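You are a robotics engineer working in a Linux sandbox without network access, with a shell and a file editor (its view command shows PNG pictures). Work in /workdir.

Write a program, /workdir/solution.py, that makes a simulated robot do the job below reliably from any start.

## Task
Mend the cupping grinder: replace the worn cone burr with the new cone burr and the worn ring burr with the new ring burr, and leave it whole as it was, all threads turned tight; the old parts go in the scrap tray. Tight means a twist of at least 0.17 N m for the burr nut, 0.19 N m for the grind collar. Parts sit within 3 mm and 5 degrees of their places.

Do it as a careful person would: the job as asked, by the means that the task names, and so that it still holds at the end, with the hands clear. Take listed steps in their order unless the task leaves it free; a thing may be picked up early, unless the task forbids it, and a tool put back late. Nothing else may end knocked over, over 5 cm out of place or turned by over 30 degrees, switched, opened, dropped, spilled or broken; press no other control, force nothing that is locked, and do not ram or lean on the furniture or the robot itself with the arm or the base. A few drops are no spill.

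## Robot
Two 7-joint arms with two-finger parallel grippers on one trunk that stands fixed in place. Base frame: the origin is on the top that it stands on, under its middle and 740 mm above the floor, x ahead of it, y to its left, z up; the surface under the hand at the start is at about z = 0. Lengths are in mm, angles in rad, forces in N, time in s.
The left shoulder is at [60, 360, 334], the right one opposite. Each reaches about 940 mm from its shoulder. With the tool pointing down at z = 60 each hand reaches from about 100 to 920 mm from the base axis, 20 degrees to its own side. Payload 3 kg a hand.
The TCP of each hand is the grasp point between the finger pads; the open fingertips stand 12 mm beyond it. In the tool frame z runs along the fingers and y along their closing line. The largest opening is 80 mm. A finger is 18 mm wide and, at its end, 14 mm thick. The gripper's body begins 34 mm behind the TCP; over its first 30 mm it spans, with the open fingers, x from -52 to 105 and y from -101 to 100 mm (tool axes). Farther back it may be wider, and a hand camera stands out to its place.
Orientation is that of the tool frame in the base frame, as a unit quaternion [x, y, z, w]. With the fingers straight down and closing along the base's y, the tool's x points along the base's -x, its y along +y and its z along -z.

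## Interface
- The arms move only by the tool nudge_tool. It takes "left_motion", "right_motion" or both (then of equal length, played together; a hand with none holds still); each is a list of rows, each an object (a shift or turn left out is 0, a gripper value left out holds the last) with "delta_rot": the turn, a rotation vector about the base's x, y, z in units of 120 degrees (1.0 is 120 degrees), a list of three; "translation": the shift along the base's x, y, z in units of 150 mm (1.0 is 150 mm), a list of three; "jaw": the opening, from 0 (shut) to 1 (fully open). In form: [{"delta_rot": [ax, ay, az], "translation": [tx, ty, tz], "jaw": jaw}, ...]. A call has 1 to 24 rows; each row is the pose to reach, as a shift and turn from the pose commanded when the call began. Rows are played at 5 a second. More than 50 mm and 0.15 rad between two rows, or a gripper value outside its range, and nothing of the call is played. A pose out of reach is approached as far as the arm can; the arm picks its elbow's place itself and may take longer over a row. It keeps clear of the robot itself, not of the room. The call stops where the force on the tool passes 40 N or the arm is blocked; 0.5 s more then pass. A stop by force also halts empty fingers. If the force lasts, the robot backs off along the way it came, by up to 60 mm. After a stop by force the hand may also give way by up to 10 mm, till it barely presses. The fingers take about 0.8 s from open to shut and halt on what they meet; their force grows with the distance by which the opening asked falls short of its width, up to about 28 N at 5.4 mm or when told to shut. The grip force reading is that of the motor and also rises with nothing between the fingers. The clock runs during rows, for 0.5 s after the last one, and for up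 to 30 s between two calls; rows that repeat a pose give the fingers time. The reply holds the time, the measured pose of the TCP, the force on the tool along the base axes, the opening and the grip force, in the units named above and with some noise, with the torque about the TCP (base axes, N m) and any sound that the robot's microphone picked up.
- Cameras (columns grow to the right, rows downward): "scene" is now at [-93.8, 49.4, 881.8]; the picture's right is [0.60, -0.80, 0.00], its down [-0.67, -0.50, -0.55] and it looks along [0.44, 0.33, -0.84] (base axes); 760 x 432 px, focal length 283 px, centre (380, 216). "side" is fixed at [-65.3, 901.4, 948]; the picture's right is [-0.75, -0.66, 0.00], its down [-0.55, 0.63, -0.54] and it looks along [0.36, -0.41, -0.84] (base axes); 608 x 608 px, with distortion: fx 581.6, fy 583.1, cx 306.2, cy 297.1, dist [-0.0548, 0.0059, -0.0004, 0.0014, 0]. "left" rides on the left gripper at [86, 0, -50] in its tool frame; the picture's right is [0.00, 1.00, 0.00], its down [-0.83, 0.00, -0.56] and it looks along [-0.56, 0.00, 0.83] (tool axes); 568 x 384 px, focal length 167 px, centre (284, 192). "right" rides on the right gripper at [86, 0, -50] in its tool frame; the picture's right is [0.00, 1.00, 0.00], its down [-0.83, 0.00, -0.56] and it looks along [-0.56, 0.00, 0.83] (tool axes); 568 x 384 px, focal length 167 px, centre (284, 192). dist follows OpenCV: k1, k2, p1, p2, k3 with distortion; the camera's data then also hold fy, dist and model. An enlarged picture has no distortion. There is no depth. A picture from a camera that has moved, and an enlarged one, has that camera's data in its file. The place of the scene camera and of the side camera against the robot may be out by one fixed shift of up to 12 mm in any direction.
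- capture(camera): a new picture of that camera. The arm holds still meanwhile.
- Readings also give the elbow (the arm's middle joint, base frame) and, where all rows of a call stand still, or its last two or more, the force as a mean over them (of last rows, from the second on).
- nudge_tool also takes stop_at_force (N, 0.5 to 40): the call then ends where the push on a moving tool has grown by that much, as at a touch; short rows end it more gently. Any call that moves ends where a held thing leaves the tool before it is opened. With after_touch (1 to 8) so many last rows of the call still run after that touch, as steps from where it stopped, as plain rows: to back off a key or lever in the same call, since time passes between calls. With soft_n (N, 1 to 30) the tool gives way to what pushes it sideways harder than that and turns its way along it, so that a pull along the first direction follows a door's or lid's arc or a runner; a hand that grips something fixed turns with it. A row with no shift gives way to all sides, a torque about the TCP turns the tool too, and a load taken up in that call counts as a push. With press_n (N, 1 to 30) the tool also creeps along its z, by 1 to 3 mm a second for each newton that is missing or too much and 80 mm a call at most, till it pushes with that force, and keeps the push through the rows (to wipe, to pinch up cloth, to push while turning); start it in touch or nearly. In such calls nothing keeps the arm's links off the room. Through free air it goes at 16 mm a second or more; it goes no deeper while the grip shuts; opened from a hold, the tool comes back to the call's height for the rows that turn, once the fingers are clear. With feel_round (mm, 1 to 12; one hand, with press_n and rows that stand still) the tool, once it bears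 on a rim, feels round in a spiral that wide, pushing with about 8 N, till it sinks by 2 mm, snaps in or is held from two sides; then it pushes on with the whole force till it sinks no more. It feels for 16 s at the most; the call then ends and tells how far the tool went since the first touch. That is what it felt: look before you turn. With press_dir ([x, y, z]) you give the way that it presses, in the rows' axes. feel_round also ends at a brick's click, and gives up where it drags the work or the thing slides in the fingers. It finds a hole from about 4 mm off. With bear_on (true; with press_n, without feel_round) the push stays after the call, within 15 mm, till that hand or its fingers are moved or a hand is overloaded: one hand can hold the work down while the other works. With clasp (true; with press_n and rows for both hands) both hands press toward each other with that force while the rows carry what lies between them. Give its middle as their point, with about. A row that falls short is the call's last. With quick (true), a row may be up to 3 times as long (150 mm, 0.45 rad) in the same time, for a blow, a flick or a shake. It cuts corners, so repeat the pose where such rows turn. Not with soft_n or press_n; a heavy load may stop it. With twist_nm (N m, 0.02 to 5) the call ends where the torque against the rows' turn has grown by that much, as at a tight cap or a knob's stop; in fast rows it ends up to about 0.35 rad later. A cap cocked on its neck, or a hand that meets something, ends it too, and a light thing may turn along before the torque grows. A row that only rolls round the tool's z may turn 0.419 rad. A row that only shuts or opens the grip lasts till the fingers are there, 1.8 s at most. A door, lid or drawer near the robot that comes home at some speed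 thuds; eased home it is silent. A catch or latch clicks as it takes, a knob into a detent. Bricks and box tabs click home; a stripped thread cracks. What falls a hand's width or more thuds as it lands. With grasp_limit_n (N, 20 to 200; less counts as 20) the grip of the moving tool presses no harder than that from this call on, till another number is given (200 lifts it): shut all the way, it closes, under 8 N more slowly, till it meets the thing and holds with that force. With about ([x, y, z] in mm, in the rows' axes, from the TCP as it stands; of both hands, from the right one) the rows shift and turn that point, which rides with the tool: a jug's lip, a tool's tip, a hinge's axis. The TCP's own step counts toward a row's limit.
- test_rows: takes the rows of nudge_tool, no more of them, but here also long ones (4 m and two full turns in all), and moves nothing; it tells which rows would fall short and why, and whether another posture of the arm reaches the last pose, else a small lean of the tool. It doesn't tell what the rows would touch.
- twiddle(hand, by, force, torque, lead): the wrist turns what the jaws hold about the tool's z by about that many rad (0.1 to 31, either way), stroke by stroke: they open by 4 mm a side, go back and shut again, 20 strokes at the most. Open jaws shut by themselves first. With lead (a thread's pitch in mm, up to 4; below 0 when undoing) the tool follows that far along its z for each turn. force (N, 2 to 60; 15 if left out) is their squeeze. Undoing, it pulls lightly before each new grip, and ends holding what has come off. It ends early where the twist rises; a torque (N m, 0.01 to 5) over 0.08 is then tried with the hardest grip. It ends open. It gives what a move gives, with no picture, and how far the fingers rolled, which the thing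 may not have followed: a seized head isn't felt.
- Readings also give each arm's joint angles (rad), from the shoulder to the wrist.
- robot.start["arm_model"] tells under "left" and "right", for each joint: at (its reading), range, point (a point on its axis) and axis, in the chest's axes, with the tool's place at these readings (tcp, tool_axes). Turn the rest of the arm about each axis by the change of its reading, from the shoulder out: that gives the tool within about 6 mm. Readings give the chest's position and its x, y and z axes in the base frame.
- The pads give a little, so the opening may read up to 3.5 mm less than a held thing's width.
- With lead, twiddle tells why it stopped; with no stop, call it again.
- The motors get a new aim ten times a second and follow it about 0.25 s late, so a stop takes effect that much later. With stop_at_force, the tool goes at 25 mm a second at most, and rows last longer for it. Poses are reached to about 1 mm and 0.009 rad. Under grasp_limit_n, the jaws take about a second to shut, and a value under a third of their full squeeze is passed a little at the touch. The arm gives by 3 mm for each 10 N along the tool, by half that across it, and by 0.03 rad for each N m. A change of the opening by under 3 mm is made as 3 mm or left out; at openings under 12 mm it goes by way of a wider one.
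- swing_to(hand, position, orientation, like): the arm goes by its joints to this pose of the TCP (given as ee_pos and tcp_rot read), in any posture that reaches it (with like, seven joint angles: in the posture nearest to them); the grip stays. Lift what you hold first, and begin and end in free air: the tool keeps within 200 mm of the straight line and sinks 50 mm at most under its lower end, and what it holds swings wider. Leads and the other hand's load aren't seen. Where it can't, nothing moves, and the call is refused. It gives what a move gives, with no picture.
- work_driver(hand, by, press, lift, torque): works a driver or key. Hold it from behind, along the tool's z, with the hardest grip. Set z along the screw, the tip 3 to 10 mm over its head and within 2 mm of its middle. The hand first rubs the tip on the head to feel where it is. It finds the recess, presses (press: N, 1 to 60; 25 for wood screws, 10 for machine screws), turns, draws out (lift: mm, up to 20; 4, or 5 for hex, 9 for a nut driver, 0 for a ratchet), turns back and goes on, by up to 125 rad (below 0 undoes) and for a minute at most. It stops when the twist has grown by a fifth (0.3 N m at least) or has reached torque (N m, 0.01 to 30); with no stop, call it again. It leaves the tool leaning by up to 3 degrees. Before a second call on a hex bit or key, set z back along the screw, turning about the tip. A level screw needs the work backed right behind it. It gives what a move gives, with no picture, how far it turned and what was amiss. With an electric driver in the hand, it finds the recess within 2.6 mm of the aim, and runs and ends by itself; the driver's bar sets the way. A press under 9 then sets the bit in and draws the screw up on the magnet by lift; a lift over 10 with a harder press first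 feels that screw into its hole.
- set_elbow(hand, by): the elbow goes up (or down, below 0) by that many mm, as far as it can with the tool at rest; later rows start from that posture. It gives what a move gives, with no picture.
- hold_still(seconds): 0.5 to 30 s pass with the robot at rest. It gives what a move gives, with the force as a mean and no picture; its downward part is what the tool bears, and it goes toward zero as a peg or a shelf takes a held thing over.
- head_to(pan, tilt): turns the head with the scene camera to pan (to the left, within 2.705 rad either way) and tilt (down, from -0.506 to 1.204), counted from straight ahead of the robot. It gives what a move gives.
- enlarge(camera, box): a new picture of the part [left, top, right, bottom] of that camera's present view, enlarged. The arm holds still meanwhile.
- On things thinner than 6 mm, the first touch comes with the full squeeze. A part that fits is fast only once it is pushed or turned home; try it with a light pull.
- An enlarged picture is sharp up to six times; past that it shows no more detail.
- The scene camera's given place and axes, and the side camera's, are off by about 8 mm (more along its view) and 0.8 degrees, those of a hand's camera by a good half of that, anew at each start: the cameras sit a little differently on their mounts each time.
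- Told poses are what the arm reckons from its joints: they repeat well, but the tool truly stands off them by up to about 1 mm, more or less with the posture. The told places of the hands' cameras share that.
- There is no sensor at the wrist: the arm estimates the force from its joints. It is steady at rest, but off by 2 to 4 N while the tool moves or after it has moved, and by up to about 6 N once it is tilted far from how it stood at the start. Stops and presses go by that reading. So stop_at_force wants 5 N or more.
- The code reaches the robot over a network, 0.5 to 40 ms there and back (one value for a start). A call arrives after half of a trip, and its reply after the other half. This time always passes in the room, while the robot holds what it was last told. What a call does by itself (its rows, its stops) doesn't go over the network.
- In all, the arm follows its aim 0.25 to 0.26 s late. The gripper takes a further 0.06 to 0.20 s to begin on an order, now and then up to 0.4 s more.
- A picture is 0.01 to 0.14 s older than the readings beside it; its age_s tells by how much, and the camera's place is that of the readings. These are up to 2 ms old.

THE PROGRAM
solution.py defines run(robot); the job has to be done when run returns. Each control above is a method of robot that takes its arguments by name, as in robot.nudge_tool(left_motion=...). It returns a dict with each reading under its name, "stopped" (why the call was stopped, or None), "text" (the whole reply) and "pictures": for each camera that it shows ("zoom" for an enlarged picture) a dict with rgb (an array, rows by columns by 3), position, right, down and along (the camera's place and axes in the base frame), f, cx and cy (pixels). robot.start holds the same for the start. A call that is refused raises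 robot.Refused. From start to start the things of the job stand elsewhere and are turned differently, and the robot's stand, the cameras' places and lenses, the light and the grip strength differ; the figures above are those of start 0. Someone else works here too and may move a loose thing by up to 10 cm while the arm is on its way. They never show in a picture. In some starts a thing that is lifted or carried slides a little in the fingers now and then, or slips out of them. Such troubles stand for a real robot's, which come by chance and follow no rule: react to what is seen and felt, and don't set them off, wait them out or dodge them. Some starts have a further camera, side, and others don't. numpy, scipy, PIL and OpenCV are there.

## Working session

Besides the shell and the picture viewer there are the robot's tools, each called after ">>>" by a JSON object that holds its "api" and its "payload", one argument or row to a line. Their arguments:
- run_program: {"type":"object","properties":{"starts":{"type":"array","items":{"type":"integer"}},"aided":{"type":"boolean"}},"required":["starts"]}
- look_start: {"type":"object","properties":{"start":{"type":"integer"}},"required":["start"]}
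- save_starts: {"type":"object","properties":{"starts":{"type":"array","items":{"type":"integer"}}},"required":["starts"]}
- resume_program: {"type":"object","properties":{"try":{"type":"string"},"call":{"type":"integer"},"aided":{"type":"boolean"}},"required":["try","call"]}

Start 0 reads:
time: 0.0
left_ee_pos: [344.3, 451.4, 515.6]
left_tcp_rot: [-0.001, 1.0, 0.0, 0.002]
left_contact_force: [0.0, 0.0, 0.0]
left_torque: [0.0, 0.0, 0.0]
left_opening: 79.9
left_grip_force: 0.0
left_joint angles: [-0.124, -0.801, -0.113, 2.297, -0.08, 1.639, -0.208]
left_elbow: [-110.1, 348.0, 612.9]
right_ee_pos: [485.2, 7.8, 475.1]
right_tcp_rot: [0.0, 1.0, 0.0, 0.0]
right_contact_force: [0.0, 0.0, 0.0]
right_torque: [0.0, 0.0, 0.0]
right_opening: 79.9
right_grip_force: 0.1
right_joint angles: [0.627, 0.0, 0.086, 1.7, 0.0, 1.442, 0.712]
right_elbow: [123.0, -306.2, 649.9]
chest position: [0.0, -0.1, 334.0]
chest axes: [[1.0, 0.0004, 0.0], [-0.0004, 1.0, 0.0], [0.0, 0.0, 1.0]]
head pan, tilt: [0.642, 0.99]
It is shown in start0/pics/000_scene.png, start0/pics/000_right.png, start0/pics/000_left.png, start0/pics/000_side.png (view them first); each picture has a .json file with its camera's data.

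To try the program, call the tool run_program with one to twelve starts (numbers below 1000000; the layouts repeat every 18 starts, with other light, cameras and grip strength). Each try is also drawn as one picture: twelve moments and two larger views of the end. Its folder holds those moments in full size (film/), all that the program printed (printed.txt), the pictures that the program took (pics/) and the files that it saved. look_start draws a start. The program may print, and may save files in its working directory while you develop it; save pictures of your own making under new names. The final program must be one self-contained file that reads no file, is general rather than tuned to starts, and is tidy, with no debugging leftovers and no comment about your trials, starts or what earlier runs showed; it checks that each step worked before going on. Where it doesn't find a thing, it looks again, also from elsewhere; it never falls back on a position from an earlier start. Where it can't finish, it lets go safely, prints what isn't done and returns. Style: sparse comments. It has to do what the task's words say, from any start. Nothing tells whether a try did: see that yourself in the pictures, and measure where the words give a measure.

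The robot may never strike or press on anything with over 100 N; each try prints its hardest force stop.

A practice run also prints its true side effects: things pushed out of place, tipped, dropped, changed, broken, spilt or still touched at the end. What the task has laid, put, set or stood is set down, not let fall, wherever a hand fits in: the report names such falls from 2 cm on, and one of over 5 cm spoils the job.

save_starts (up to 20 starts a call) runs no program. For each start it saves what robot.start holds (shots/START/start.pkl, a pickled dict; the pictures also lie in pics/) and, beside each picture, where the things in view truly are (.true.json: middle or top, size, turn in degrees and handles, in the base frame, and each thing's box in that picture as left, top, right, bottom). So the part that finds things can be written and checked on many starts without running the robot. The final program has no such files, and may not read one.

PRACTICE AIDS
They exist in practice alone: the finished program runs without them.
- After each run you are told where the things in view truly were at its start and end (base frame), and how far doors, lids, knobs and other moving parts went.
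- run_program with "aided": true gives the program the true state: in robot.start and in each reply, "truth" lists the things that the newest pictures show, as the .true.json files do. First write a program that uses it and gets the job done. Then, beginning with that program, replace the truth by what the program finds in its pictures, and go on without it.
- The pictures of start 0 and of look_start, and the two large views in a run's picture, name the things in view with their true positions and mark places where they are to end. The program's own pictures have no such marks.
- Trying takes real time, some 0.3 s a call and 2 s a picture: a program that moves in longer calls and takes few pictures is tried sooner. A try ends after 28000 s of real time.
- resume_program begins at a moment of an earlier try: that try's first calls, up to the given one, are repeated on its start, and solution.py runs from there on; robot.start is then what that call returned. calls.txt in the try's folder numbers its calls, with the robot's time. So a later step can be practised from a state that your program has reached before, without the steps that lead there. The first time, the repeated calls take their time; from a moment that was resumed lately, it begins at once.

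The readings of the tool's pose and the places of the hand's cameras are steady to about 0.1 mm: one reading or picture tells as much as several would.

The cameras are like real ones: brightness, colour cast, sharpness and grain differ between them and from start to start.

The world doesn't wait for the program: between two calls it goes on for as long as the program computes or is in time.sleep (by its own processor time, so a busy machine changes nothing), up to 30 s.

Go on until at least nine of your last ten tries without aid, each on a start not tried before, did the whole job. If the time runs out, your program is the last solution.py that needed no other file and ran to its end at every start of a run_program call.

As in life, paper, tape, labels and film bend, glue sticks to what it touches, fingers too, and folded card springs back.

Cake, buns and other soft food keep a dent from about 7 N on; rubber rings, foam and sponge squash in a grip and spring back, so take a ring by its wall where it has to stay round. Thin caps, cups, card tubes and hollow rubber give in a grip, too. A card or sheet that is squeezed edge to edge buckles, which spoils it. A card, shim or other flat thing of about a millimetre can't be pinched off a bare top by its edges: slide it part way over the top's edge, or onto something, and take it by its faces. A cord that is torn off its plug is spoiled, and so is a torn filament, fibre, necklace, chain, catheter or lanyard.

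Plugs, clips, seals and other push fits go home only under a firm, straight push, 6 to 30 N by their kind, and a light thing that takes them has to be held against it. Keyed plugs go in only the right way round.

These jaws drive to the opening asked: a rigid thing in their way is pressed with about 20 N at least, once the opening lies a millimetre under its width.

```bash
cd /workdir; ls -laR . | head -50; for f in start0/pics/*.json; do echo $f; cat $f; echo; done; nproc; free -g; python3 -V; pip list 2>/dev/null
```

```text
.:
total 16
drwxr-xr-x  4 agent agent 4096 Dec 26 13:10 .
drwxr-xr-x 22 root  root  4096 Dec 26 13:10 ..
drwxr-xr-x  2 agent agent 4096 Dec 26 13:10 pics
drwxr-xr-x  3 agent agent 4096 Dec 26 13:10 start0

./pics:
total 8
drwxr-xr-x 2 agent agent 4096 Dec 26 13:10 .
drwxr-xr-x 4 agent agent 4096 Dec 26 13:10 ..

./start0:
total 12
drwxr-xr-x 3 agent agent 4096 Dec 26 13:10 .
drwxr-xr-x 4 agent agent 4096 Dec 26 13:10 ..
drwxr-xr-x 2 agent agent 4096 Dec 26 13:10 pics

./start0/pics:
total 1488
drwxr-xr-x 2 agent agent   4096 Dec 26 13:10 .
drwxr-xr-x 3 agent agent   4096 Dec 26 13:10 ..
-rw-r--r-- 1 agent agent    190 Jan  1  1970 000_left.json
-rw-r--r-- 1 agent agent 272152 Jan  1  1970 000_left.png
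-rw-r--r-- 1 agent agent    187 Jan  1  1970 000_right.json
-rw-r--r-- 1 agent agent 294993 Jan  1  1970 000_right.png
-rw-r--r-- 1 agent agent    192 Jan  1  1970 000_scene.json
-rw-r--r-- 1 agent agent 473173 Jan  1  1970 000_scene.png
-rw-r--r-- 1 agent agent    275 Jan  1  1970 000_side.json
-rw-r--r-- 1 agent agent 447175 Jan  1  1970 000_side.png
start0/pics/000_left.json
{"position": [258.0, 451.8, 566.2], "right": [-0.0014, 1.0, 0.0021], "down": [0.8253, -0.0, 0.5646], "along": [0.5646, 0.0025, -0.8253], "f": 167.1, "cx": 284.0, "cy": 192.0, "age_s": 0.022}
start0/pics/000_right.json
{"position": [399.6, 7.9, 526.1], "right": [0.0003, 1.0, 0.002], "down": [0.827, -0.0014, 0.5623], "along": [0.5623, 0.0016, -0.827], "f": 167.1, "cx": 284.0, "cy": 192.0, "age_s": 0.036}
start0/pics/000_scene.json
{"position": [-93.8, 49.4, 881.8], "right": [0.5989, -0.8008, 0.0], "down": [-0.6691, -0.5004, -0.5495], "along": [0.44, 0.3291, -0.8355], "f": 282.9, "cx": 380.0, "cy": 216.0, "age_s": 0.027}
start0/pics/000_side.json
{"position": [-65.3, 901.4, 948.0], "right": [-0.7536, -0.6574, 0.0], "down": [-0.5527, 0.6336, -0.5414], "along": [0.3559, -0.4079, -0.8408], "f": 581.6, "cx": 306.2, "cy": 297.1, "fy": 583.1, "dist": [-0.0548, 0.0059, -0.0004, 0.0014, 0], "model": "radial", "age_s": 0.023}
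2
               total        used        free      shared  buff/cache   available
Mem:               3           0           3           0           0           3
Swap:              0           0           0
Python 3.13.15
```

View /workdir/start0/pics/000_scene.png

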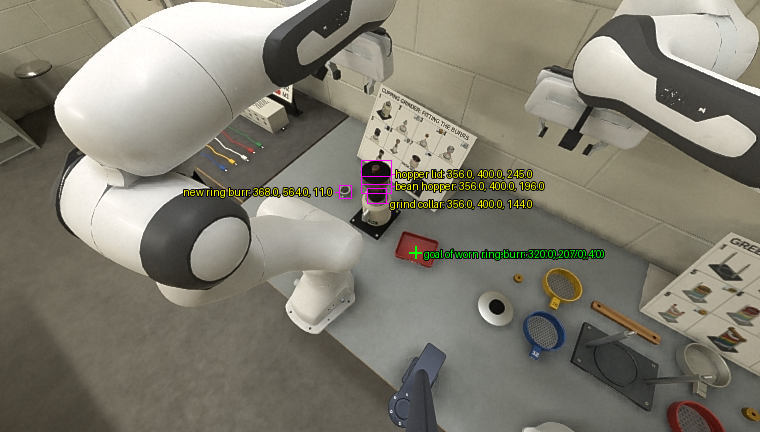

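View /workdir/start0/pics/000_right.png

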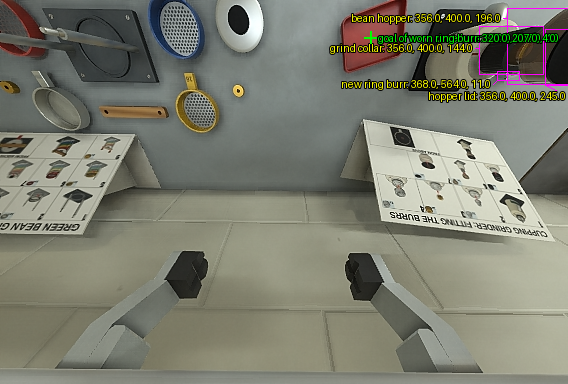

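View /workdir/start0/pics/000_left.png

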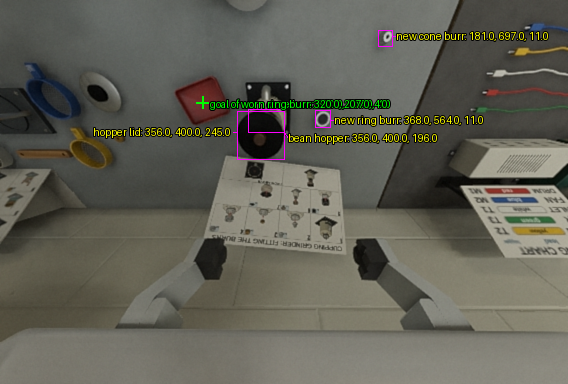

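View /workdir/start0/pics/000_side.png

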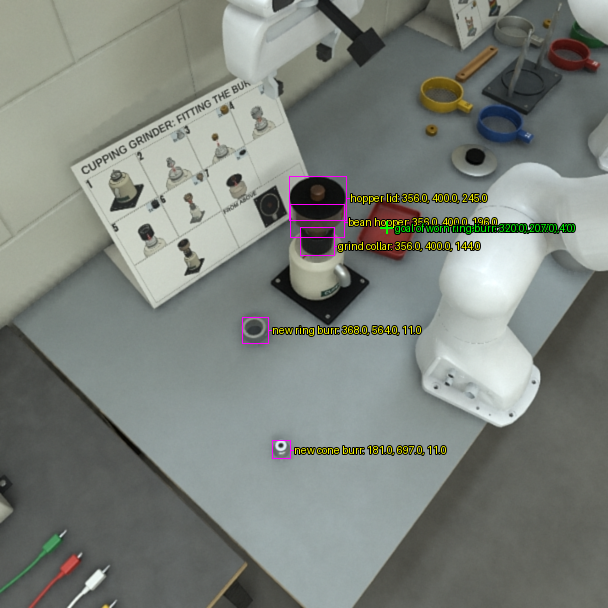

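>>> {"api": "save_starts", "payload": {
  "starts": [0,1,2,3,4,5,6,7,8,9,10,11,12,13,14,15,16,17]
}}

```text
shots/0: start.pkl, pics/000_scene.true.json, pics/000_right.true.json, pics/000_left.true.json, pics/000_side.true.json
shots/1: start.pkl, pics/000_scene.true.json, pics/000_right.true.json, pics/000_left.true.json, pics/000_side.true.json
shots/2: start.pkl, pics/000_scene.true.json, pics/000_right.true.json, pics/000_left.true.json, pics/000_side.true.json
shots/3: start.pkl, pics/000_scene.true.json, pics/000_right.true.json, pics/000_left.true.json, pics/000_side.true.json
shots/4: start.pkl, pics/000_scene.true.json, pics/000_right.true.json, pics/000_left.true.json, pics/000_side.true.json
shots/5: start.pkl, pics/000_scene.true.json, pics/000_right.true.json, pics/000_left.true.json, pics/000_side.true.json
shots/6: start.pkl, pics/000_scene.true.json, pics/000_right.true.json, pics/000_left.true.json, pics/000_side.true.json
shots/7: start.pkl, pics/000_scene.true.json, pics/000_right.true.json, pics/000_left.true.json, pics/000_side.true.json
shots/8: start.pkl, pics/000_scene.true.json, pics/000_right.true.json, pics/000_left.true.json, pics/000_side.true.json
shots/9: start.pkl, pics/000_scene.true.json, pics/000_right.true.json, pics/000_left.true.json, pics/000_side.true.json
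shots/10: start.pkl, pics/000_scene.true.json, pics/000_right.true.json, pics/000_left.true.json, pics/000_side.true.json
shots/11: start.pkl, pics/000_scene.true.json, pics/000_right.true.json, pics/000_left.true.json, pics/000_side.true.json
shots/12: start.pkl, pics/000_scene.true.json, pics/000_right.true.json, pics/000_left.true.json, pics/000_side.true.json
shots/13: start.pkl, pics/000_scene.true.json, pics/000_right.true.json, pics/000_left.true.json, pics/000_side.true.json
shots/14: start.pkl, pics/000_scene.true.json, pics/000_right.true.json, pics/000_left.true.json, pics/000_side.true.json
shots/15: start.pkl, pics/000_scene.true.json, pics/000_right.true.json, pics/000_left.true.json, pics/000_side.true.json
shots/16: start.pkl, pics/000_scene.true.json, pics/000_right.true.json, pics/000_left.true.json, pics/000_side.true.json
shots/17: start.pkl, pics/000_scene.true.json, pics/000_right.true.json, pics/000_left.true.json, pics/000_side.true.json
```

```bash
cd /workdir; ls -R shots/0; for f in shots/0/pics/*.true.json; do echo $f; cat $f; echo; done; python3 -c "
import pickle
d=pickle.load(open('shots/0/start.pkl','rb'))
for k,v in d.items():
    if k=='pictures':
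        for c,p in v.items(): print(c,{a:(b.shape if hasattr(b,'shape') else b) for a,b in p.items()})
    else: print(k,':',v)
"; python3 -c "
import numpy, scipy, cv2, PIL; print(numpy.__version__, scipy.__version__, cv2.__version__, PIL.__version__)
import matplotlib"
```

```text
shots/0:
pics
start.pkl

shots/0/pics:
000_left.json
000_left.png
000_left.true.json
000_right.json
000_right.png
000_right.true.json
000_scene.json
000_scene.png
000_scene.true.json
000_side.json
000_side.png
000_side.true.json
shots/0/pics/000_left.true.json
{"time_s": 0.0, "things": [{"name": "new cone burr", "centre": [181.0, 697.0, 11.0], "size": [28.0, 28.0, 22.0], "yaw": -49.0, "tilt": 0, "foot_top_z": [0.0, 22.0], "box": [378, 30, 392, 46]}, {"name": "new ring burr", "centre": [368.0, 564.0, 11.0], "size": [50.0, 43.0, 22.0], "yaw": 19.0, "tilt": 0, "foot_top_z": [0.0, 22.0], "box": [315, 110, 330, 127]}, {"name": "bean hopper", "centre": [356.0, 400.0, 196.0], "size": [88.0, 88.0, 84.0], "yaw": -90.0, "tilt": 0, "foot_top_z": [154.0, 238.0], "box": [248, 109, 284, 132]}, {"name": "hopper lid", "centre": [356.0, 400.0, 245.0], "size": [92.0, 92.0, 28.0], "yaw": -90.0, "tilt": 0, "foot_top_z": [231.0, 259.0], "box": [237, 111, 284, 159]}, {"name": "grind collar", "centre": [356.0, 400.0, 144.0], "size": [58.0, 58.0, 41.0], "yaw": -90.0, "tilt": 0, "foot_top_z": [123.0, 164.0]}, {"name": "scrap tray", "top": [320.0, 207.0, 4.0], "size": [124.0, 94.0], "yaw": -73.0}]}
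shots/0/pics/000_right.true.json
{"time_s": 0.0, "things": [{"name": "new cone burr", "centre": [181.0, 697.0, 11.0], "size": [28.0, 28.0, 22.0], "yaw": -49.0, "tilt": 0, "foot_top_z": [0.0, 22.0]}, {"name": "new ring burr", "centre": [368.0, 564.0, 11.0], "size": [50.0, 43.0, 22.0], "yaw": 19.0, "tilt": 0, "foot_top_z": [0.0, 22.0], "box": [497, 71, 519, 80]}, {"name": "bean hopper", "centre": [356.0, 400.0, 196.0], "size": [88.0, 88.0, 84.0], "yaw": -90.0, "tilt": 0, "foot_top_z": [154.0, 238.0], "box": [507, 8, 568, 84]}, {"name": "hopper lid", "centre": [356.0, 400.0, 245.0], "size": [92.0, 92.0, 28.0], "yaw": -90.0, "tilt": 0, "foot_top_z": [231.0, 259.0], "box": [545, 29, 568, 85]}, {"name": "grind collar", "centre": [356.0, 400.0, 144.0], "size": [58.0, 58.0, 41.0], "yaw": -90.0, "tilt": 0, "foot_top_z": [123.0, 164.0], "box": [479, 26, 543, 74]}, {"name": "scrap tray", "top": [320.0, 207.0, 4.0], "size": [124.0, 94.0], "yaw": -73.0}]}
shots/0/pics/000_scene.true.json
{"time_s": 0.0, "things": [{"name": "new cone burr", "centre": [181.0, 697.0, 11.0], "size": [28.0, 28.0, 22.0], "yaw": -49.0, "tilt": 0, "foot_top_z": [0.0, 22.0]}, {"name": "new ring burr", "centre": [368.0, 564.0, 11.0], "size": [50.0, 43.0, 22.0], "yaw": 19.0, "tilt": 0, "foot_top_z": [0.0, 22.0], "box": [339, 185, 351, 198]}, {"name": "bean hopper", "centre": [356.0, 400.0, 196.0], "size": [88.0, 88.0, 84.0], "yaw": -90.0, "tilt": 0, "foot_top_z": [154.0, 238.0], "box": [361, 176, 391, 193]}, {"name": "hopper lid", "centre": [356.0, 400.0, 245.0], "size": [92.0, 92.0, 28.0], "yaw": -90.0, "tilt": 0, "foot_top_z": [231.0, 259.0], "box": [361, 160, 391, 184]}, {"name": "grind collar", "centre": [356.0, 400.0, 144.0], "size": [58.0, 58.0, 41.0], "yaw": -90.0, "tilt": 0, "foot_top_z": [123.0, 164.0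], "box": [367, 188, 386, 203]}, {"name": "scrap tray", "top": [320.0, 207.0, 4.0], "size": [124.0, 94.0], "yaw": -73.0}]}
shots/0/pics/000_side.true.json
{"time_s": 0.0, "things": [{"name": "new cone burr", "centre": [181.0, 697.0, 11.0], "size": [28.0, 28.0, 22.0], "yaw": -49.0, "tilt": 0, "foot_top_z": [0.0, 22.0], "box": [272, 440, 290, 458]}, {"name": "new ring burr", "centre": [368.0, 564.0, 11.0], "size": [50.0, 43.0, 22.0], "yaw": 19.0, "tilt": 0, "foot_top_z": [0.0, 22.0], "box": [242, 317, 268, 343]}, {"name": "bean hopper", "centre": [356.0, 400.0, 196.0], "size": [88.0, 88.0, 84.0], "yaw": -90.0, "tilt": 0, "foot_top_z": [154.0, 238.0], "box": [290, 204, 344, 237]}, {"name": "hopper lid", "centre": [356.0, 400.0, 245.0], "size": [92.0, 92.0, 28.0], "yaw": -90.0, "tilt": 0, "foot_top_z": [231.0, 259.0], "box": [289, 176, 346, 220]}, {"name": "grind collar", "centre": [356.0, 400.0, 144.0], "size": [58.0, 58.0, 41.0], "yaw": -90.0, "tilt": 0, "foot_top_z": [123.0, 164.0], "box": [300, 227, 334, 255]}, {"name": "scrap tray", "top": [320.0, 207.0, 4.0], "size": [124.0, 94.0], "yaw": -73.0}]}
stopped : None
text : time: 0.0
left_ee_pos: [344.3, 451.4, 515.6]
left_tcp_rot: [-0.001, 1.0, 0.0, 0.002]
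left_contact_force: [0.0, 0.0, 0.0]
left_torque: [0.0, 0.0, 0.0]
left_opening: 79.9
left_grip_force: 0.0
left_joint angles: [-0.124, -0.801, -0.113, 2.297, -0.08, 1.639, -0.208]
left_elbow: [-110.1, 348.0, 612.9]
right_ee_pos: [485.2, 7.8, 475.1]
right_tcp_rot: [0.0, 1.0, 0.0, 0.0]
right_contact_force: [0.0, 0.0, 0.0]
right_torque: [0.0, 0.0, 0.0]
right_opening: 79.9
right_grip_force: 0.1
right_joint angles: [0.627, 0.0, 0.086, 1.7, 0.0, 1.442, 0.712]
right_elbow: [123.0, -306.2, 649.9]
chest position: [0.0, -0.1, 334.0]
chest axes: [[1.0, 0.0004, 0.0], [-0.0004, 1.0, 0.0], [0.0, 0.0, 1.0]]
head pan, tilt: [0.642, 0.99]
time : 0.0
left_ee_pos : [344.3, 451.4, 515.6]
left_tcp_rot : [-0.001, 1.0, 0.0, 0.002]
left_contact_force : [0.0, 0.0, 0.0]
left_torque : [0.0, 0.0, 0.0]
left_opening : 79.9
left_grip_force : 0.0
left_joint angles : [-0.124, -0.801, -0.113, 2.297, -0.08, 1.639, -0.208]
left_elbow : [-110.1, 348.0, 612.9]
right_ee_pos : [485.2, 7.8, 475.1]
right_tcp_rot : [0.0, 1.0, 0.0, 0.0]
right_contact_force : [0.0, 0.0, 0.0]
right_torque : [0.0, 0.0, 0.0]
right_opening : 79.9
right_grip_force : 0.1
right_joint angles : [0.627, 0.0, 0.086, 1.7, 0.0, 1.442, 0.712]
right_elbow : [123.0, -306.2, 649.9]
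chest position : [0.0, -0.1, 334.0]
chest axes : [[1.0, 0.0004, 0.0], [-0.0004, 1.0, 0.0], [0.0, 0.0, 1.0]]
head pan, tilt : [0.642, 0.99]
scene {'position': (3,), 'right': (3,), 'down': (3,), 'along': (3,), 'f': 282.9, 'cx': 380.0, 'cy': 216.0, 'age_s': 0.027, 'rgb': (432, 760, 3)}
right {'position': (3,), 'right': (3,), 'down': (3,), 'along': (3,), 'f': 167.1, 'cx': 284.0, 'cy': 192.0, 'age_s': 0.036, 'rgb': (384, 568, 3)}
left {'position': (3,), 'right': (3,), 'down': (3,), 'along': (3,), 'f': 167.1, 'cx': 284.0, 'cy': 192.0, 'age_s': 0.022, 'rgb': (384, 568, 3)}
side {'position': (3,), 'right': (3,), 'down': (3,), 'along': (3,), 'f': 581.6, 'cx': 306.2, 'cy': 297.1, 'fy': 583.1, 'dist': (5,), 'model': 'radial', 'age_s': 0.023, 'rgb': (608, 608, 3)}
arm_model : {'left': {'at': [-0.12409, -0.80128, -0.11345, 2.2965, -0.08081, 1.63974, -0.20735], 'range': [[-2.86234, 2.86234], [-1.72788, 1.72788], [-2.86234, 2.86234], [0.10472, 3.03687], [-2.86234, 2.86234], [-0.57596, 3.12414], [-3.64774, 2.07694]], 'point': [[60.0, 360.0, 0.0], [60.0, 360.0, 0.0], [-165.2, 331.9, 219.9], [-109.8, 348.2, 278.8], [257.7, 433.1, 388.5], [257.7, 433.1, 388.5], [344.1, 451.3, 281.8]], 'axis': [[0.0, 0.0, -1.0], [-0.1237, 0.9923, 0.0], [0.7127, 0.0889, -0.6958], [-0.2011, 0.9762, -0.0813], [-0.9757, -0.207, -0.0721], [-0.2075, 0.9782, -0.0008], [-0.0034, 0.0001, 1.0]], 'slides': [False, False, False, False, False, False, False], 'tcp': [344.5, 451.3, 181.8], 'tool_axes': [[-1.0, -0.0016, -0.0034], [-0.0016, 1.0, -0.0001], [0.0034, -0.0001, -1.0]]}, 'right': {'at': [0.62727, 0.0007, 0.0857, 1.69995, -0.00035, 1.44094, 0.71297], 'range': [[-2.86234, 2.86234], [-1.72788, 1.72788], [-2.86234, 2.86234], [0.10472, 3.03687], [-2.86234, 2.86234], [-0.57596, 3.12414], [-3.64774, 2.07694]], 'point':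 [[60.0, -360.0, 0.0], [60.0, -360.0, 0.0], [60.2, -359.9, 316.0], [122.6, -305.9, 316.0], [418.7, -49.9, 348.0], [418.7, -49.9, 348.0], [485.3, 7.7, 241.0]], 'axis': [[0.0, 0.0, 1.0], [-0.587, 0.8096, 0.0], [0.0006, 0.0004, 1.0], [-0.6541, 0.7564, 0.0001], [0.75, 0.6486, -0.1295], [-0.6542, 0.7564, -0.0004], [0.0002, -0.0003, -1.0]], 'slides': [False, False, False, False, False, False, False], 'tcp': [485.3, 7.7, 141.0], 'tool_axes': [[-1.0, -0.0002, -0.0002], [-0.0002, 1.0, -0.0003], [0.0002, -0.0003, -1.0]]}}
2.3.5 1.16.1 4.12.0 12.3.0Traceback (most recent call last):
  File "<string>", line 3, in <module>
    import matplotlib
ModuleNotFoundError: No module named 'matplotlib'
```

```bash
cd /workdir; python3 -c "
import pickle,json,os
import numpy as np
from PIL import Image
for s in range(18):
    d=pickle.load(open(f'shots/{s}/start.pkl','rb'))
    t=json.load(open(f'shots/{s}/pics/000_scene.true.json'))['things']
    print(s,list(d['pictures']),'L',d['left_ee_pos'],d['left_tcp_rot'],'R',d['right_ee_pos'],d['head pan, tilt'],d['chest position'], d['pictures']['left']['f'],d['pictures']['scene']['f'], d['pictures']['scene']['position'])
    for x in t:
        if x['name'] in('bean hopper','hopper lid'): continue
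        print('    ',x['name'],x.get('centre',x.get('top')),x['size'],x['yaw'],x.get('foot_top_z'))
for cam in ('scene','left','right'):
  for k in range(2):
    ims=[pickle.load(open(f'shots/{s}/start.pkl','rb'))['pictures'][cam]['rgb'] for s in range(9*k,9*k+9)]
    Image.fromarray(np.vstack([np.hstack(ims[i*3:i*3+3]) for i in range(3)])).save(f'pics/all_{cam}{k}.png')
"
```

```text
0 ['scene', 'right', 'left', 'side'] L [344.3, 451.4, 515.6] [-0.001, 1.0, 0.0, 0.002] R [485.2, 7.8, 475.1] [0.642, 0.99] [0.0, -0.1, 334.0] 167.1 282.9 [-93.8  49.4 881.8]
     new cone burr [181.0, 697.0, 11.0] [28.0, 28.0, 22.0] -49.0 [0.0, 22.0]
     new ring burr [368.0, 564.0, 11.0] [50.0, 43.0, 22.0] 19.0 [0.0, 22.0]
     grind collar [356.0, 400.0, 144.0] [58.0, 58.0, 41.0] -90.0 [123.0, 164.0]
     scrap tray [320.0, 207.0, 4.0] [124.0, 94.0] -73.0 None
1 ['scene', 'right', 'left', 'side'] L [500.8, 240.1, 517.9] [0.0, 1.0, 0.0, 0.0] R [539.0, -199.7, 457.1] [-0.033, 1.117] [0.1, 0.1, 334.0] 167.1 285.2 [-88.2  -2.4 872. ]
     new cone burr [297.0, 242.0, 11.0] [28.0, 28.0, 22.0] 117.0 [0.0, 22.0]
     new ring burr [221.0, 179.0, 11.0] [50.0, 43.0, 22.0] -25.0 [0.0, 22.0]
     grind collar [306.0, 50.0, 144.0] [58.0, 58.0, 41.0] -90.0 [123.0, 164.0]
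     scrap tray [237.0, -217.0, 4.0] [124.0, 94.0] -59.0 None
     grinder leaflet [522.0, 153.0, 133.0] [420.0, 193.0, 265.0] -100.0 [0.0, 265.0]
2 ['scene', 'right', 'left', 'side'] L [606.7, 323.0, 499.5] [0.0, 1.0, 0.0, 0.0] R [560.6, -237.2, 514.4] [0.524, 1.086] [0.0, 0.0, 333.9] 167.1 311.0 [-95.5  37.3 874.1]
     new cone burr [221.0, 166.0, 11.0] [28.0, 28.0, 22.0] 61.0 [0.0, 22.0]
     new ring burr [195.0, 332.0, 11.0] [50.0, 43.0, 22.0] 26.0 [0.0, 22.0]
     grind collar [306.0, 50.0, 144.0] [58.0, 58.0, 41.0] -90.0 [123.0, 164.0]
     scrap tray [295.0, -187.0, 4.0] [124.0, 94.0] -93.0 None
3 ['scene', 'right', 'left', 'side'] L [614.2, 259.6, 479.7] [0.001, 1.0, -0.001, 0.0] R [568.0, -188.1, 422.2] [-0.105, 1.157] [-0.2, 0.1, 334.0] 167.1 350.1 [-92.2  -7.2 869.1]
     new cone burr [124.0, 158.0, 11.0] [28.0, 28.0, 22.0] -179.0 [0.0, 22.0]
     new ring burr [264.0, 195.0, 11.0] [50.0, 43.0, 22.0] -73.0 [0.0, 22.0]
     grind collar [306.0, 50.0, 144.0] [58.0, 58.0, 41.0] -90.0 [123.0, 164.0]
     scrap tray [292.0, -187.0, 4.0] [124.0, 94.0] -109.0 None
     grinder leaflet [484.0, 136.0, 133.0] [420.0, 193.0, 265.0] -85.0 [0.0, 265.0]
4 ['scene', 'right', 'left', 'side'] L [507.5, 354.1, 464.1] [0.0, 1.0, 0.0, 0.0] R [475.8, -91.3, 496.0] [-0.068, 1.061] [-0.1, -0.0, 334.1] 167.1 351.3 [-83.4  -5.3 876. ]
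     new cone burr [454.0, 126.0, 11.0] [28.0, 28.0, 22.0] -130.0 [0.0, 22.0]
     new ring burr [311.0, 246.0, 11.0] [50.0, 43.0, 22.0] 123.0 [0.0, 22.0]
     grind collar [356.0, 100.0, 144.0] [58.0, 58.0, 41.0] -90.0 [123.0, 164.0]
     scrap tray [342.0, -199.0, 4.0] [124.0, 94.0] -114.0 None
5 ['scene', 'right', 'left', 'side'] L [477.3, 278.8, 470.9] [-0.001, 1.0, -0.001, 0.0] R [476.7, -92.2, 518.5] [0.127, 1.086] [0.0, 0.1, 334.1] 167.1 311.9 [-86.    9.5 874.3]
     new cone burr [280.0, 305.0, 11.0] [28.0, 28.0, 22.0] -77.0 [0.0, 22.0]
     new ring burr [167.0, 455.0, 11.0] [50.0, 43.0, 22.0] -27.0 [0.0, 22.0]
     grind collar [356.0, 100.0, 144.0] [58.0, 58.0, 41.0] -90.0 [123.0, 164.0]
     scrap tray [392.0, -239.0, 4.0] [124.0, 94.0] -64.0 None
     grinder leaflet [598.0, 169.0, 133.0] [420.0, 193.0, 265.0] -87.0 [0.0, 265.0]
6 ['scene', 'right', 'left', 'side'] L [519.2, 196.1, 484.9] [-0.003, 1.0, -0.002, -0.001] R [448.6, -252.3, 508.4] [0.094, 1.131] [-0.2, 0.0, 334.1] 167.1 299.4 [-89.8   6.7 870.9]
     new cone burr [250.0, 151.0, 11.0] [28.0, 28.0, 22.0] -173.0 [0.0, 22.0]
     new ring burr [405.0, 105.0, 11.0] [50.0, 43.0, 22.0] -103.0 [0.0, 22.0]
     grind collar [356.0, 0.0, 144.0] [58.0, 58.0, 41.0] -90.0 [123.0, 164.0]
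     scrap tray [219.0, -202.0, 4.0] [124.0, 94.0] -69.0 None
     grinder leaflet [586.0, 26.0, 133.0] [420.0, 193.0, 265.0] -97.0 [0.0, 265.0]
7 ['scene', 'right', 'left', 'side'] L [470.2, 322.2, 450.9] [0.0, 1.0, 0.0, -0.001] R [407.7, -46.8, 496.1] [0.059, 1.094] [-0.1, -0.0, 334.1] 167.1 357.4 [-86.3   4.5 873.5]
     new cone burr [353.0, 357.0, 11.0] [28.0, 28.0, 22.0] -109.0 [0.0, 22.0]
     new ring burr [371.0, 287.0, 11.0] [50.0, 43.0, 22.0] 148.0 [0.0, 22.0]
     grind collar [356.0, 100.0, 144.0] [58.0, 58.0, 41.0] -90.0 [123.0, 164.0]
     scrap tray [219.0, -216.0, 4.0] [124.0, 94.0] -93.0 None
     grinder leaflet [582.0, 185.0, 133.0] [420.0, 193.0, 265.0] -95.0 [0.0, 265.0]
8 ['scene', 'right', 'left', 'side'] L [523.9, 240.0, 444.4] [0.001, 1.0, 0.0, 0.0] R [644.3, -177.9, 436.4] [-0.197, 1.093] [0.1, 0.0, 334.1] 167.1 269.6 [-87.5 -14.5 873.6]
     new cone burr [303.0, 245.0, 11.0] [28.0, 28.0, 22.0] 163.0 [0.0, 22.0]
     new ring burr [204.0, 256.0, 11.0] [50.0, 43.0, 22.0] 71.0 [0.0, 22.0]
     grind collar [306.0, 50.0, 144.0] [58.0, 58.0, 41.0] -90.0 [123.0, 164.0]
     scrap tray [191.0, -250.0, 4.0] [124.0, 94.0] -124.0 None
     grinder leaflet [508.0, -74.0, 133.0] [420.0, 193.0, 265.0] -81.0 [0.0, 265.0]
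9 ['scene', 'right', 'left', 'side'] L [532.8, 179.1, 441.8] [0.0, 1.0, 0.0, 0.0] R [450.9, -269.5, 476.9] [0.108, 1.075] [0.1, 0.0, 334.0] 167.1 359.1 [-85.    8.1 874.9]
     new cone burr [235.0, 125.0, 11.0] [28.0, 28.0, 22.0] -164.0 [0.0, 22.0]
     new ring burr [402.0, 294.0, 11.0] [50.0, 43.0, 22.0] -27.0 [0.0, 22.0]
     grind collar [356.0, 0.0, 144.0] [58.0, 58.0, 41.0] -90.0 [123.0, 164.0]
     scrap tray [284.0, -196.0, 4.0] [124.0, 94.0] -91.0 None
     grinder leaflet [579.0, -66.0, 133.0] [420.0, 193.0, 265.0] -85.0 [0.0, 265.0]
10 ['scene', 'right', 'left', 'side'] L [635.1, 224.3, 482.1] [-0.001, 1.0, 0.0, 0.0] R [482.3, -180.2, 441.6] [-0.021, 1.077] [0.0, 0.1, 334.2] 167.1 346.9 [-84.6  -1.6 874.8]
     new cone burr [365.0, 124.0, 11.0] [28.0, 28.0, 22.0] -67.0 [0.0, 22.0]
     new ring burr [230.0, 135.0, 11.0] [50.0, 43.0, 22.0] -27.0 [0.0, 22.0]
     grind collar [356.0, 0.0, 144.0] [58.0, 58.0, 41.0] -90.0 [123.0, 164.0]
     scrap tray [330.0, -184.0, 4.0] [124.0, 94.0] -67.0 None
     grinder leaflet [579.0, 53.0, 133.0] [420.0, 193.0, 265.0] -79.0 [0.0, 265.0]
11 ['scene', 'right', 'left', 'side'] L [402.8, 519.0, 487.5] [0.0, 1.0, 0.0, -0.001] R [406.4, 56.3, 469.6] [0.379, 1.037] [0.1, -0.0, 334.1] 167.1 259.9 [-86.9  29.2 877.8]
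     new cone burr [313.0, 520.0, 11.0] [28.0, 28.0, 22.0] 172.0 [0.0, 22.0]
     new ring burr [97.0, 481.0, 11.0] [50.0, 43.0, 22.0] -171.0 [0.0, 22.0]
     grind collar [356.0, 200.0, 144.0] [58.0, 58.0, 41.0] -90.0 [123.0, 164.0]
     scrap tray [414.0, -77.0, 4.0] [124.0, 94.0] -92.0 None
     grinder leaflet [600.0, 121.0, 133.0] [420.0, 193.0, 265.0] -92.0 [0.0, 265.0]
12 ['scene', 'right', 'left', 'side'] L [537.9, 169.3, 496.8] [0.0, 1.0, 0.0, 0.0] R [583.2, -314.8, 504.5] [-0.281, 1.155] [-0.1, 0.1, 334.0] 167.1 319.2 [-94.4 -18.9 869.3]
     new cone burr [414.0, 215.0, 11.0] [28.0, 28.0, 22.0] -90.0 [0.0, 22.0]
     new ring burr [186.0, 196.0, 11.0] [50.0, 43.0, 22.0] -91.0 [0.0, 22.0]
     grind collar [356.0, 0.0, 144.0] [58.0, 58.0, 41.0] -90.0 [123.0, 164.0]
     scrap tray [284.0, -248.0, 4.0] [124.0, 94.0] -128.0 None
13 ['scene', 'right', 'left', 'side'] L [443.8, 384.7, 477.8] [0.0, 1.0, 0.0, 0.0] R [545.0, -27.0, 502.6] [-0.138, 1.222] [-0.0, -0.0, 334.1] 167.1 266.1 [-98.5  -8.5 864.9]
     new cone burr [304.0, 398.0, 11.0] [28.0, 28.0, 22.0] 86.0 [0.0, 22.0]
     new ring burr [72.0, 114.0, 11.0] [50.0, 43.0, 22.0] -14.0 [0.0, 22.0]
     grind collar [256.0, 50.0, 144.0] [58.0, 58.0, 41.0] -90.0 [123.0, 164.0]
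     scrap tray [137.0, -220.0, 4.0] [124.0, 94.0] -63.0 None
     grinder leaflet [444.0, 40.0, 133.0] [420.0, 193.0, 265.0] -87.0 [0.0, 265.0]
14 ['scene', 'right', 'left', 'side'] L [625.2, 271.8, 467.3] [0.0, 1.0, 0.0, 0.0] R [536.2, -153.8, 427.1] [-0.089, 1.07] [0.0, 0.1, 334.1] 167.1 279.1 [-84.4  -6.7 875.4]
     new cone burr [319.0, 269.0, 11.0] [28.0, 28.0, 22.0] -146.0 [0.0, 22.0]
     new ring burr [256.0, 200.0, 11.0] [50.0, 43.0, 22.0] 100.0 [0.0, 22.0]
     grind collar [356.0, 50.0, 144.0] [58.0, 58.0, 41.0] -90.0 [123.0, 164.0]
     scrap tray [356.0, -227.0, 4.0] [124.0, 94.0] -53.0 None
     grinder leaflet [584.0, -42.0, 133.0] [420.0, 193.0, 265.0] -93.0 [0.0, 265.0]
15 ['scene', 'right', 'left', 'side'] L [454.1, 307.2, 456.6] [0.0, 1.0, 0.0, 0.0] R [503.4, -128.0, 497.4] [0.382, 1.114] [0.2, 0.1, 334.2] 167.1 265.6 [-93.2  26.9 872. ]
     new cone burr [238.0, 259.0, 11.0] [28.0, 28.0, 22.0] 115.0 [0.0, 22.0]
     new ring burr [215.0, 436.0, 11.0] [50.0, 43.0, 22.0] 36.0 [0.0, 22.0]
     grind collar [356.0, 100.0, 144.0] [58.0, 58.0, 41.0] -90.0 [123.0, 164.0]
     scrap tray [288.0, -199.0, 4.0] [124.0, 94.0] -98.0 None
     grinder leaflet [587.0, -20.0, 133.0] [420.0, 193.0, 265.0] -94.0 [0.0, 265.0]
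16 ['scene', 'right', 'left', 'side'] L [347.6, 519.1, 461.5] [0.0, 1.0, 0.0, 0.0] R [479.9, 72.6, 438.6] [0.997, 1.007] [-0.1, -0.1, 333.9] 167.1 350.5 [-115.8   68.2  880.3]
     new cone burr [49.0, 661.0, 11.0] [28.0, 28.0, 22.0] -1.0 [0.0, 22.0]
     new ring burr [374.0, 550.0, 11.0] [50.0, 43.0, 22.0] -20.0 [0.0, 22.0]
     grind collar [306.0, 350.0, 144.0] [58.0, 58.0, 41.0] -90.0 [123.0, 164.0]
     scrap tray [249.0, 144.0, 4.0] [124.0, 94.0] -101.0 None
     grinder leaflet [512.0, 256.0, 133.0] [420.0, 193.0, 265.0] -99.0 [0.0, 265.0]
17 ['scene', 'right', 'left', 'side'] L [439.9, 436.8, 446.0] [-0.001, 1.0, 0.0, 0.0] R [572.0, -29.9, 428.2] [0.211, 1.126] [0.0, -0.2, 334.1] 167.1 337.1 [-90.6  14.9 871.2]
     new cone burr [96.0, 157.0, 11.0] [28.0, 28.0, 22.0] 14.0 [0.0, 22.0]
     new ring burr [251.0, 315.0, 11.0] [50.0, 43.0, 22.0] -56.0 [0.0, 22.0]
     grind collar [306.0, 150.0, 144.0] [58.0, 58.0, 41.0] -90.0 [123.0, 164.0]
     scrap tray [247.0, -153.0, 4.0] [124.0, 94.0] -111.0 None
     grinder leaflet [534.0, 79.0, 133.0] [420.0, 193.0, 265.0] -106.0 [0.0, 265.0]
```

View /workdir/pics/all_scene0.png

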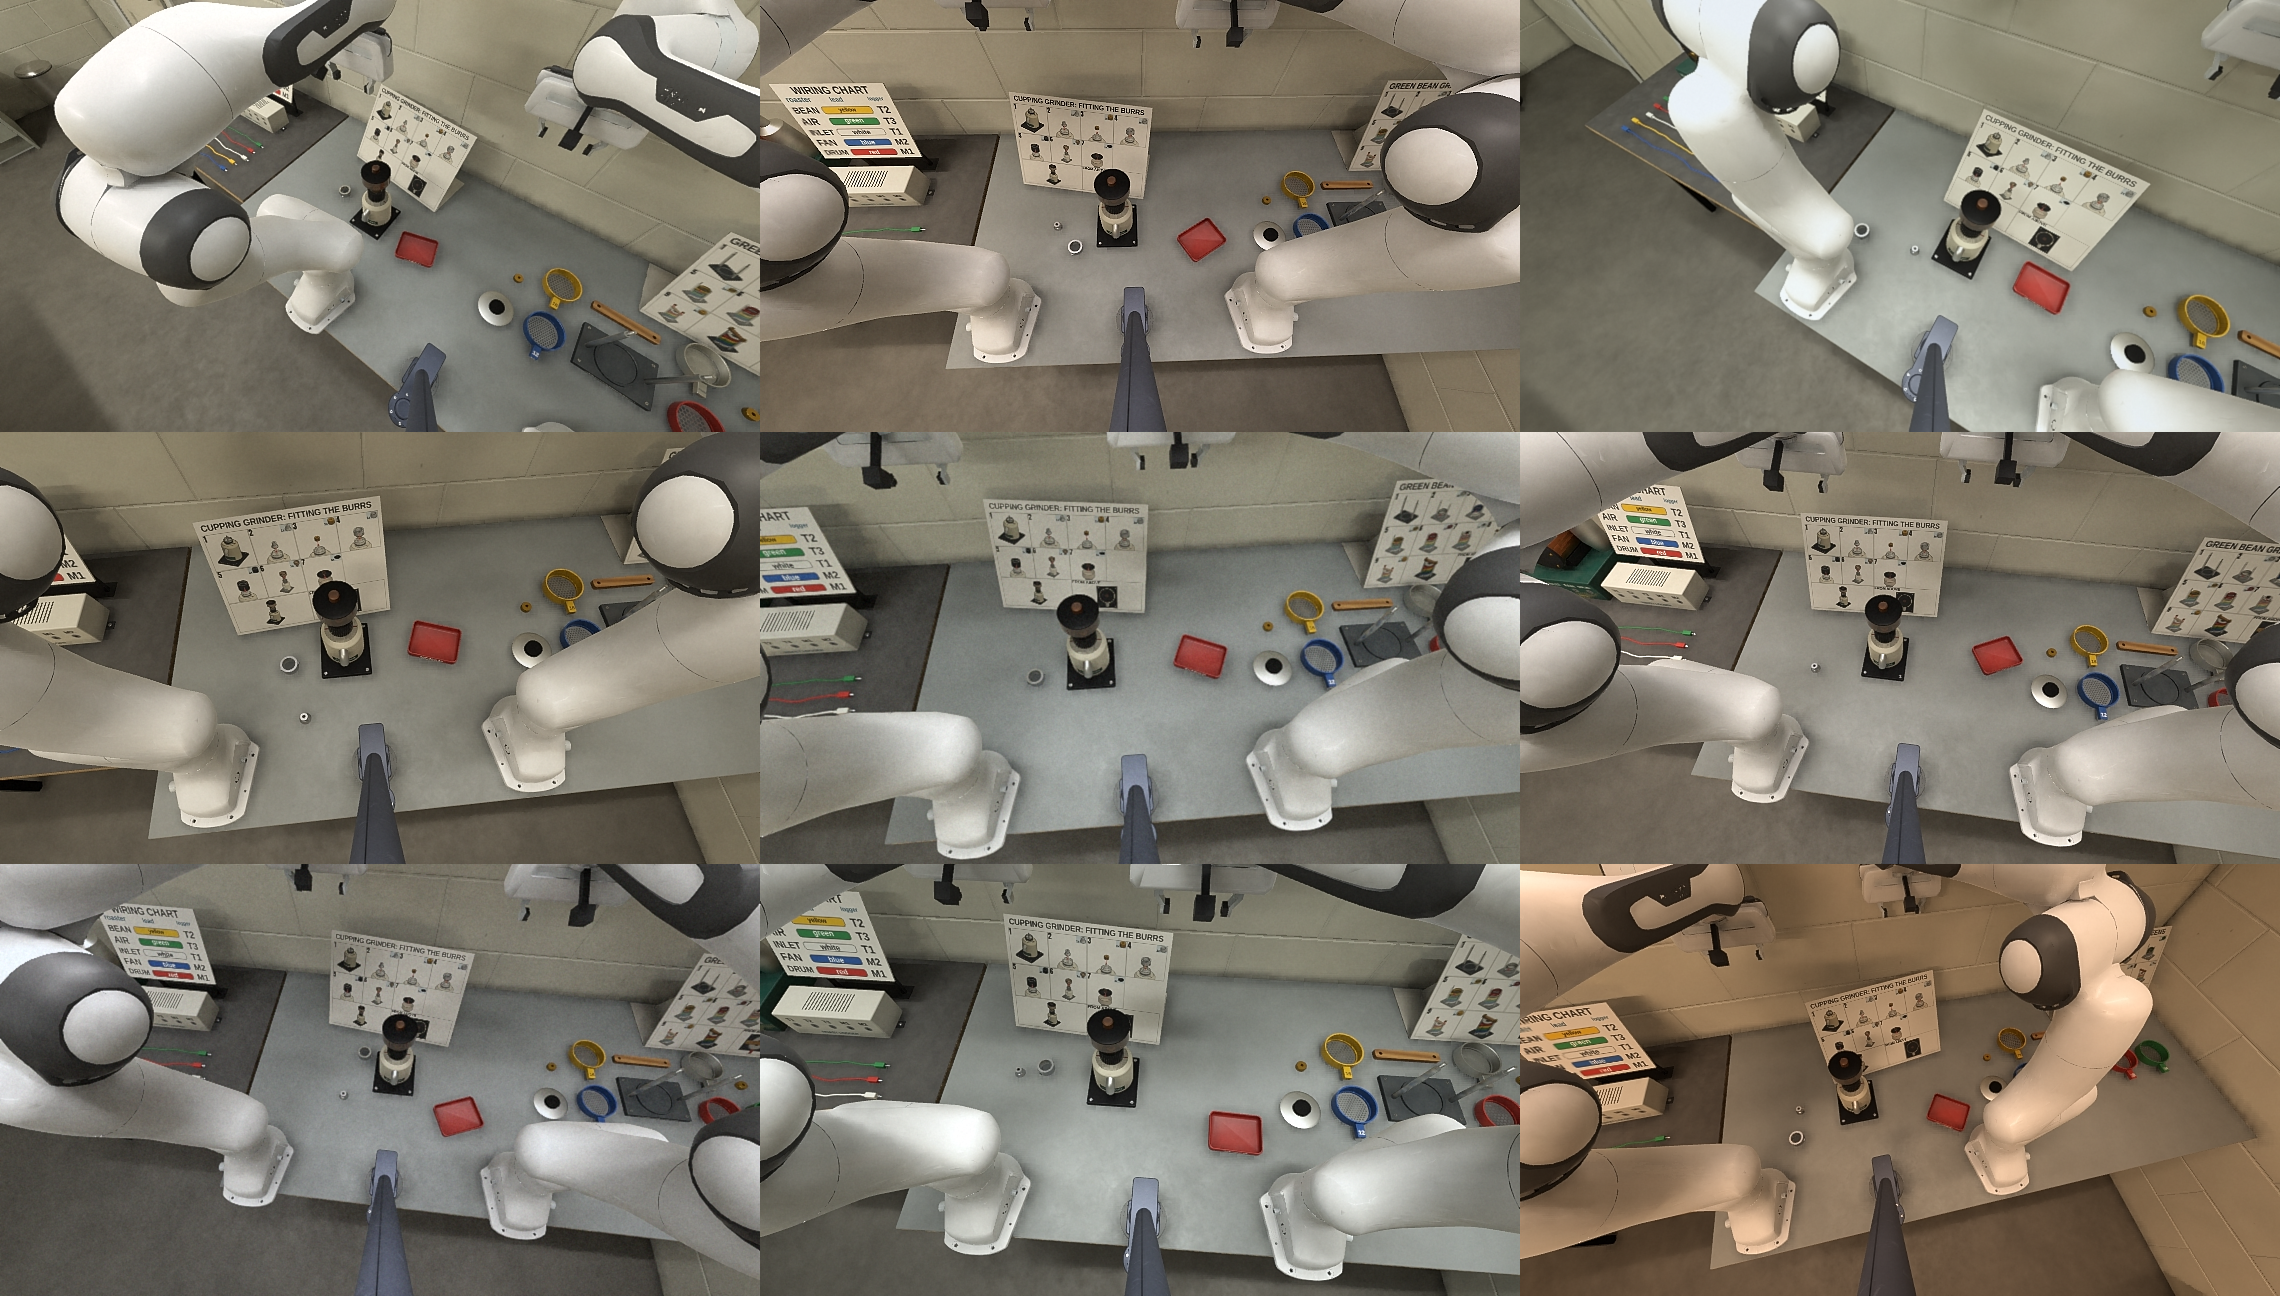

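```bash
cd /workdir; cat > solution.py <<'EOF'
import numpy as np
from PIL import Image
def proj(p,X):
    d=np.array(X,float)-p['position']
    z=d@p['along']
    return p['cx']+p['f']*(d@p['right'])/z, p['cy']+p['f']*(d@p['down'])/z
def run(robot):
    s=robot.start
    print(s.get('truth'))
    print([m for m in dir(robot) if not m.startswith('_')])
    r=robot.enlarge(camera='scene',box=[240,45,420,190]); print(r['text']); print({k:v for k,v in r['pictures']['zoom'].items() if k!='rgb'}, r['pictures']['zoom']['rgb'].shape)
    for b in ([245,65,325,115],[325,65,405,115],[245,105,325,155],[325,105,405,155],[310,135,400,245]):
        r=robot.enlarge(camera='scene',box=b); print(r['pictures']['zoom']['rgb'].shape)
    r=robot.capture(camera='left'); print(r.keys(), r['text'])
EOF
```

```text
(no output)
```

>>> {"api": "run_program", "payload": {
  "starts": [7],
  "aided": true
}}

```text
start 7: the program ran to its end; ended at 0 s after 7 calls; force stops 0; side effects: none; picture: runs/002_start7/film.png
truly, at the start (base frame, mm): new cone burr middle [353.0, 357.0, 11.0], turned -109.0 degrees; new ring burr middle [371.0, 287.0, 11.0], turned 148.0 degrees; bean hopper middle [356.0, 100.0, 196.0], turned -90.0 degrees; hopper lid middle [356.0, 100.0, 245.0], turned -90.0 degrees; grind collar middle [356.0, 100.0, 144.0], turned -90.0 degrees; scrap tray top [219.0, -216.0, 4.0], turned -93.0 degrees; grinder leaflet middle [582.0, 185.0, 133.0], turned -95.0 degrees
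truly, at the end (base frame, mm): new cone burr middle [353.0, 357.0, 11.0], turned -109.0 degrees; new ring burr middle [371.0, 287.0, 11.0], turned 148.0 degrees; bean hopper middle [356.0, 100.0, 196.0], turned -90.0 degrees; hopper lid middle [356.0, 100.0, 245.0], turned -90.0 degrees; grind collar middle [356.0, 100.0, 144.0], turned -90.0 degrees; scrap tray top [219.0, -216.0, 4.0], turned -93.0 degrees; grinder leaflet middle [582.0, 185.0, 133.0], turned -95.0 degrees
[{'name': 'new cone burr', 'centre': [353.0, 357.0, 11.0], 'size': [28.0, 28.0, 22.0], 'yaw': -109.0, 'tilt': 0, 'foot_top_z': [0.0, 22.0]}, {'name': 'new ring burr', 'centre': [371.0, 287.0, 11.0], 'size': [50.0, 43.0, 22.0], 'yaw': 148.0, 'tilt': 0, 'foot_top_z': [0.0, 22.0]}, {'name': 'bean hopper', 'centre': [356.0, 100.0, 196.0], 'size': [88.0, 88.0, 84.0], 'yaw': -90.0, 'tilt': 0, 'foot_top_z': [154.0, 238.0]}, {'name': 'hopper lid', 'centre': [356.0, 100.0, 245.0], 'size': [92.0, 92.0, 28.0], 'yaw': -90.0, 'tilt': 0, 'foot_top_z': [231.0, 259.0]}, {'name': 'grind collar', 'centre': [356.0, 100.0, 144.0], 'size': [58.0, 58.0, 41.0], 'yaw': -90.0, 'tilt': 0, 'foot_top_z': [123.0, 164.0]}, {'name': 'scrap tray', 'top': [219.0, -216.0, 4.0], 'size': [124.0, 94.0], 'yaw': -93.0}, {'name': 'grinder leaflet', 'centre': [582.0, 185.0, 133.0], 'size': [420.0, 193.0, 265.0], 'yaw': -95.0, 'tilt': 0, 'foot_top_z': [0.0, 265.0]}]
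['Refused', 'start']
2.98 times; it has an f, cx and cy of its own
{'position': array([-86.3,   4.4, 873.5]), 'right': array([ 0.0598, -0.9982,  0.    ]), 'down': array([-0.8869, -0.0532, -0.4588]), 'along': array([ 0.458 ,  0.0275, -0.8885]), 'f': 1064.7, 'cx': 529.0, 'cy': 509.5, 'age_s': 0.035} (432, 760, 3)
(432, 760, 3)
(432, 760, 3)
(432, 760, 3)
(432, 760, 3)
(432, 760, 3)
dict_keys(['stopped', 'text', 'taken', 'truth', 'pictures']) taken
```

```bash
cd /workdir; ls -R runs/002_start7; cat runs/002_start7/calls.txt; python3 -c "
from PIL import Image
import glob,numpy as np
f=sorted(glob.glob('runs/002_start7/pics/*zoom*.png'))
ims=[np.array(Image.open(x).convert('RGB')) for x in f]
Image.fromarray(np.vstack([np.hstack(ims[1:3]),np.hstack(ims[3:5]),np.hstack([ims[0],ims[5]])])).save('pics/m.png')
"
```

```text
runs/002_start7:
calls.txt
film
film.png
pics
printed.txt
solution.py

runs/002_start7/film:
00_0s.png
01_0s.png
02_0s.png
03_0s.png
04_0s.png
05_0s.png
06_0s.png
07_0s.png
08_0s.png
09_0s.png
10_0s.png
11_0s.png

runs/002_start7/pics:
000_left.json
000_left.png
000_right.json
000_right.png
000_scene.json
000_scene.png
000_side.json
000_side.png
001_zoom.json
001_zoom.png
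002_zoom.json
002_zoom.png
003_zoom.json
003_zoom.png
004_zoom.json
004_zoom.png
005_zoom.json
005_zoom.png
006_zoom.json
006_zoom.png
007_left.json
007_left.png
1 0.0 s enlarge
2 0.1 s enlarge
3 0.1 s enlarge
4 0.1 s enlarge
5 0.1 s enlarge
6 0.1 s enlarge
7 0.1 s capture
```

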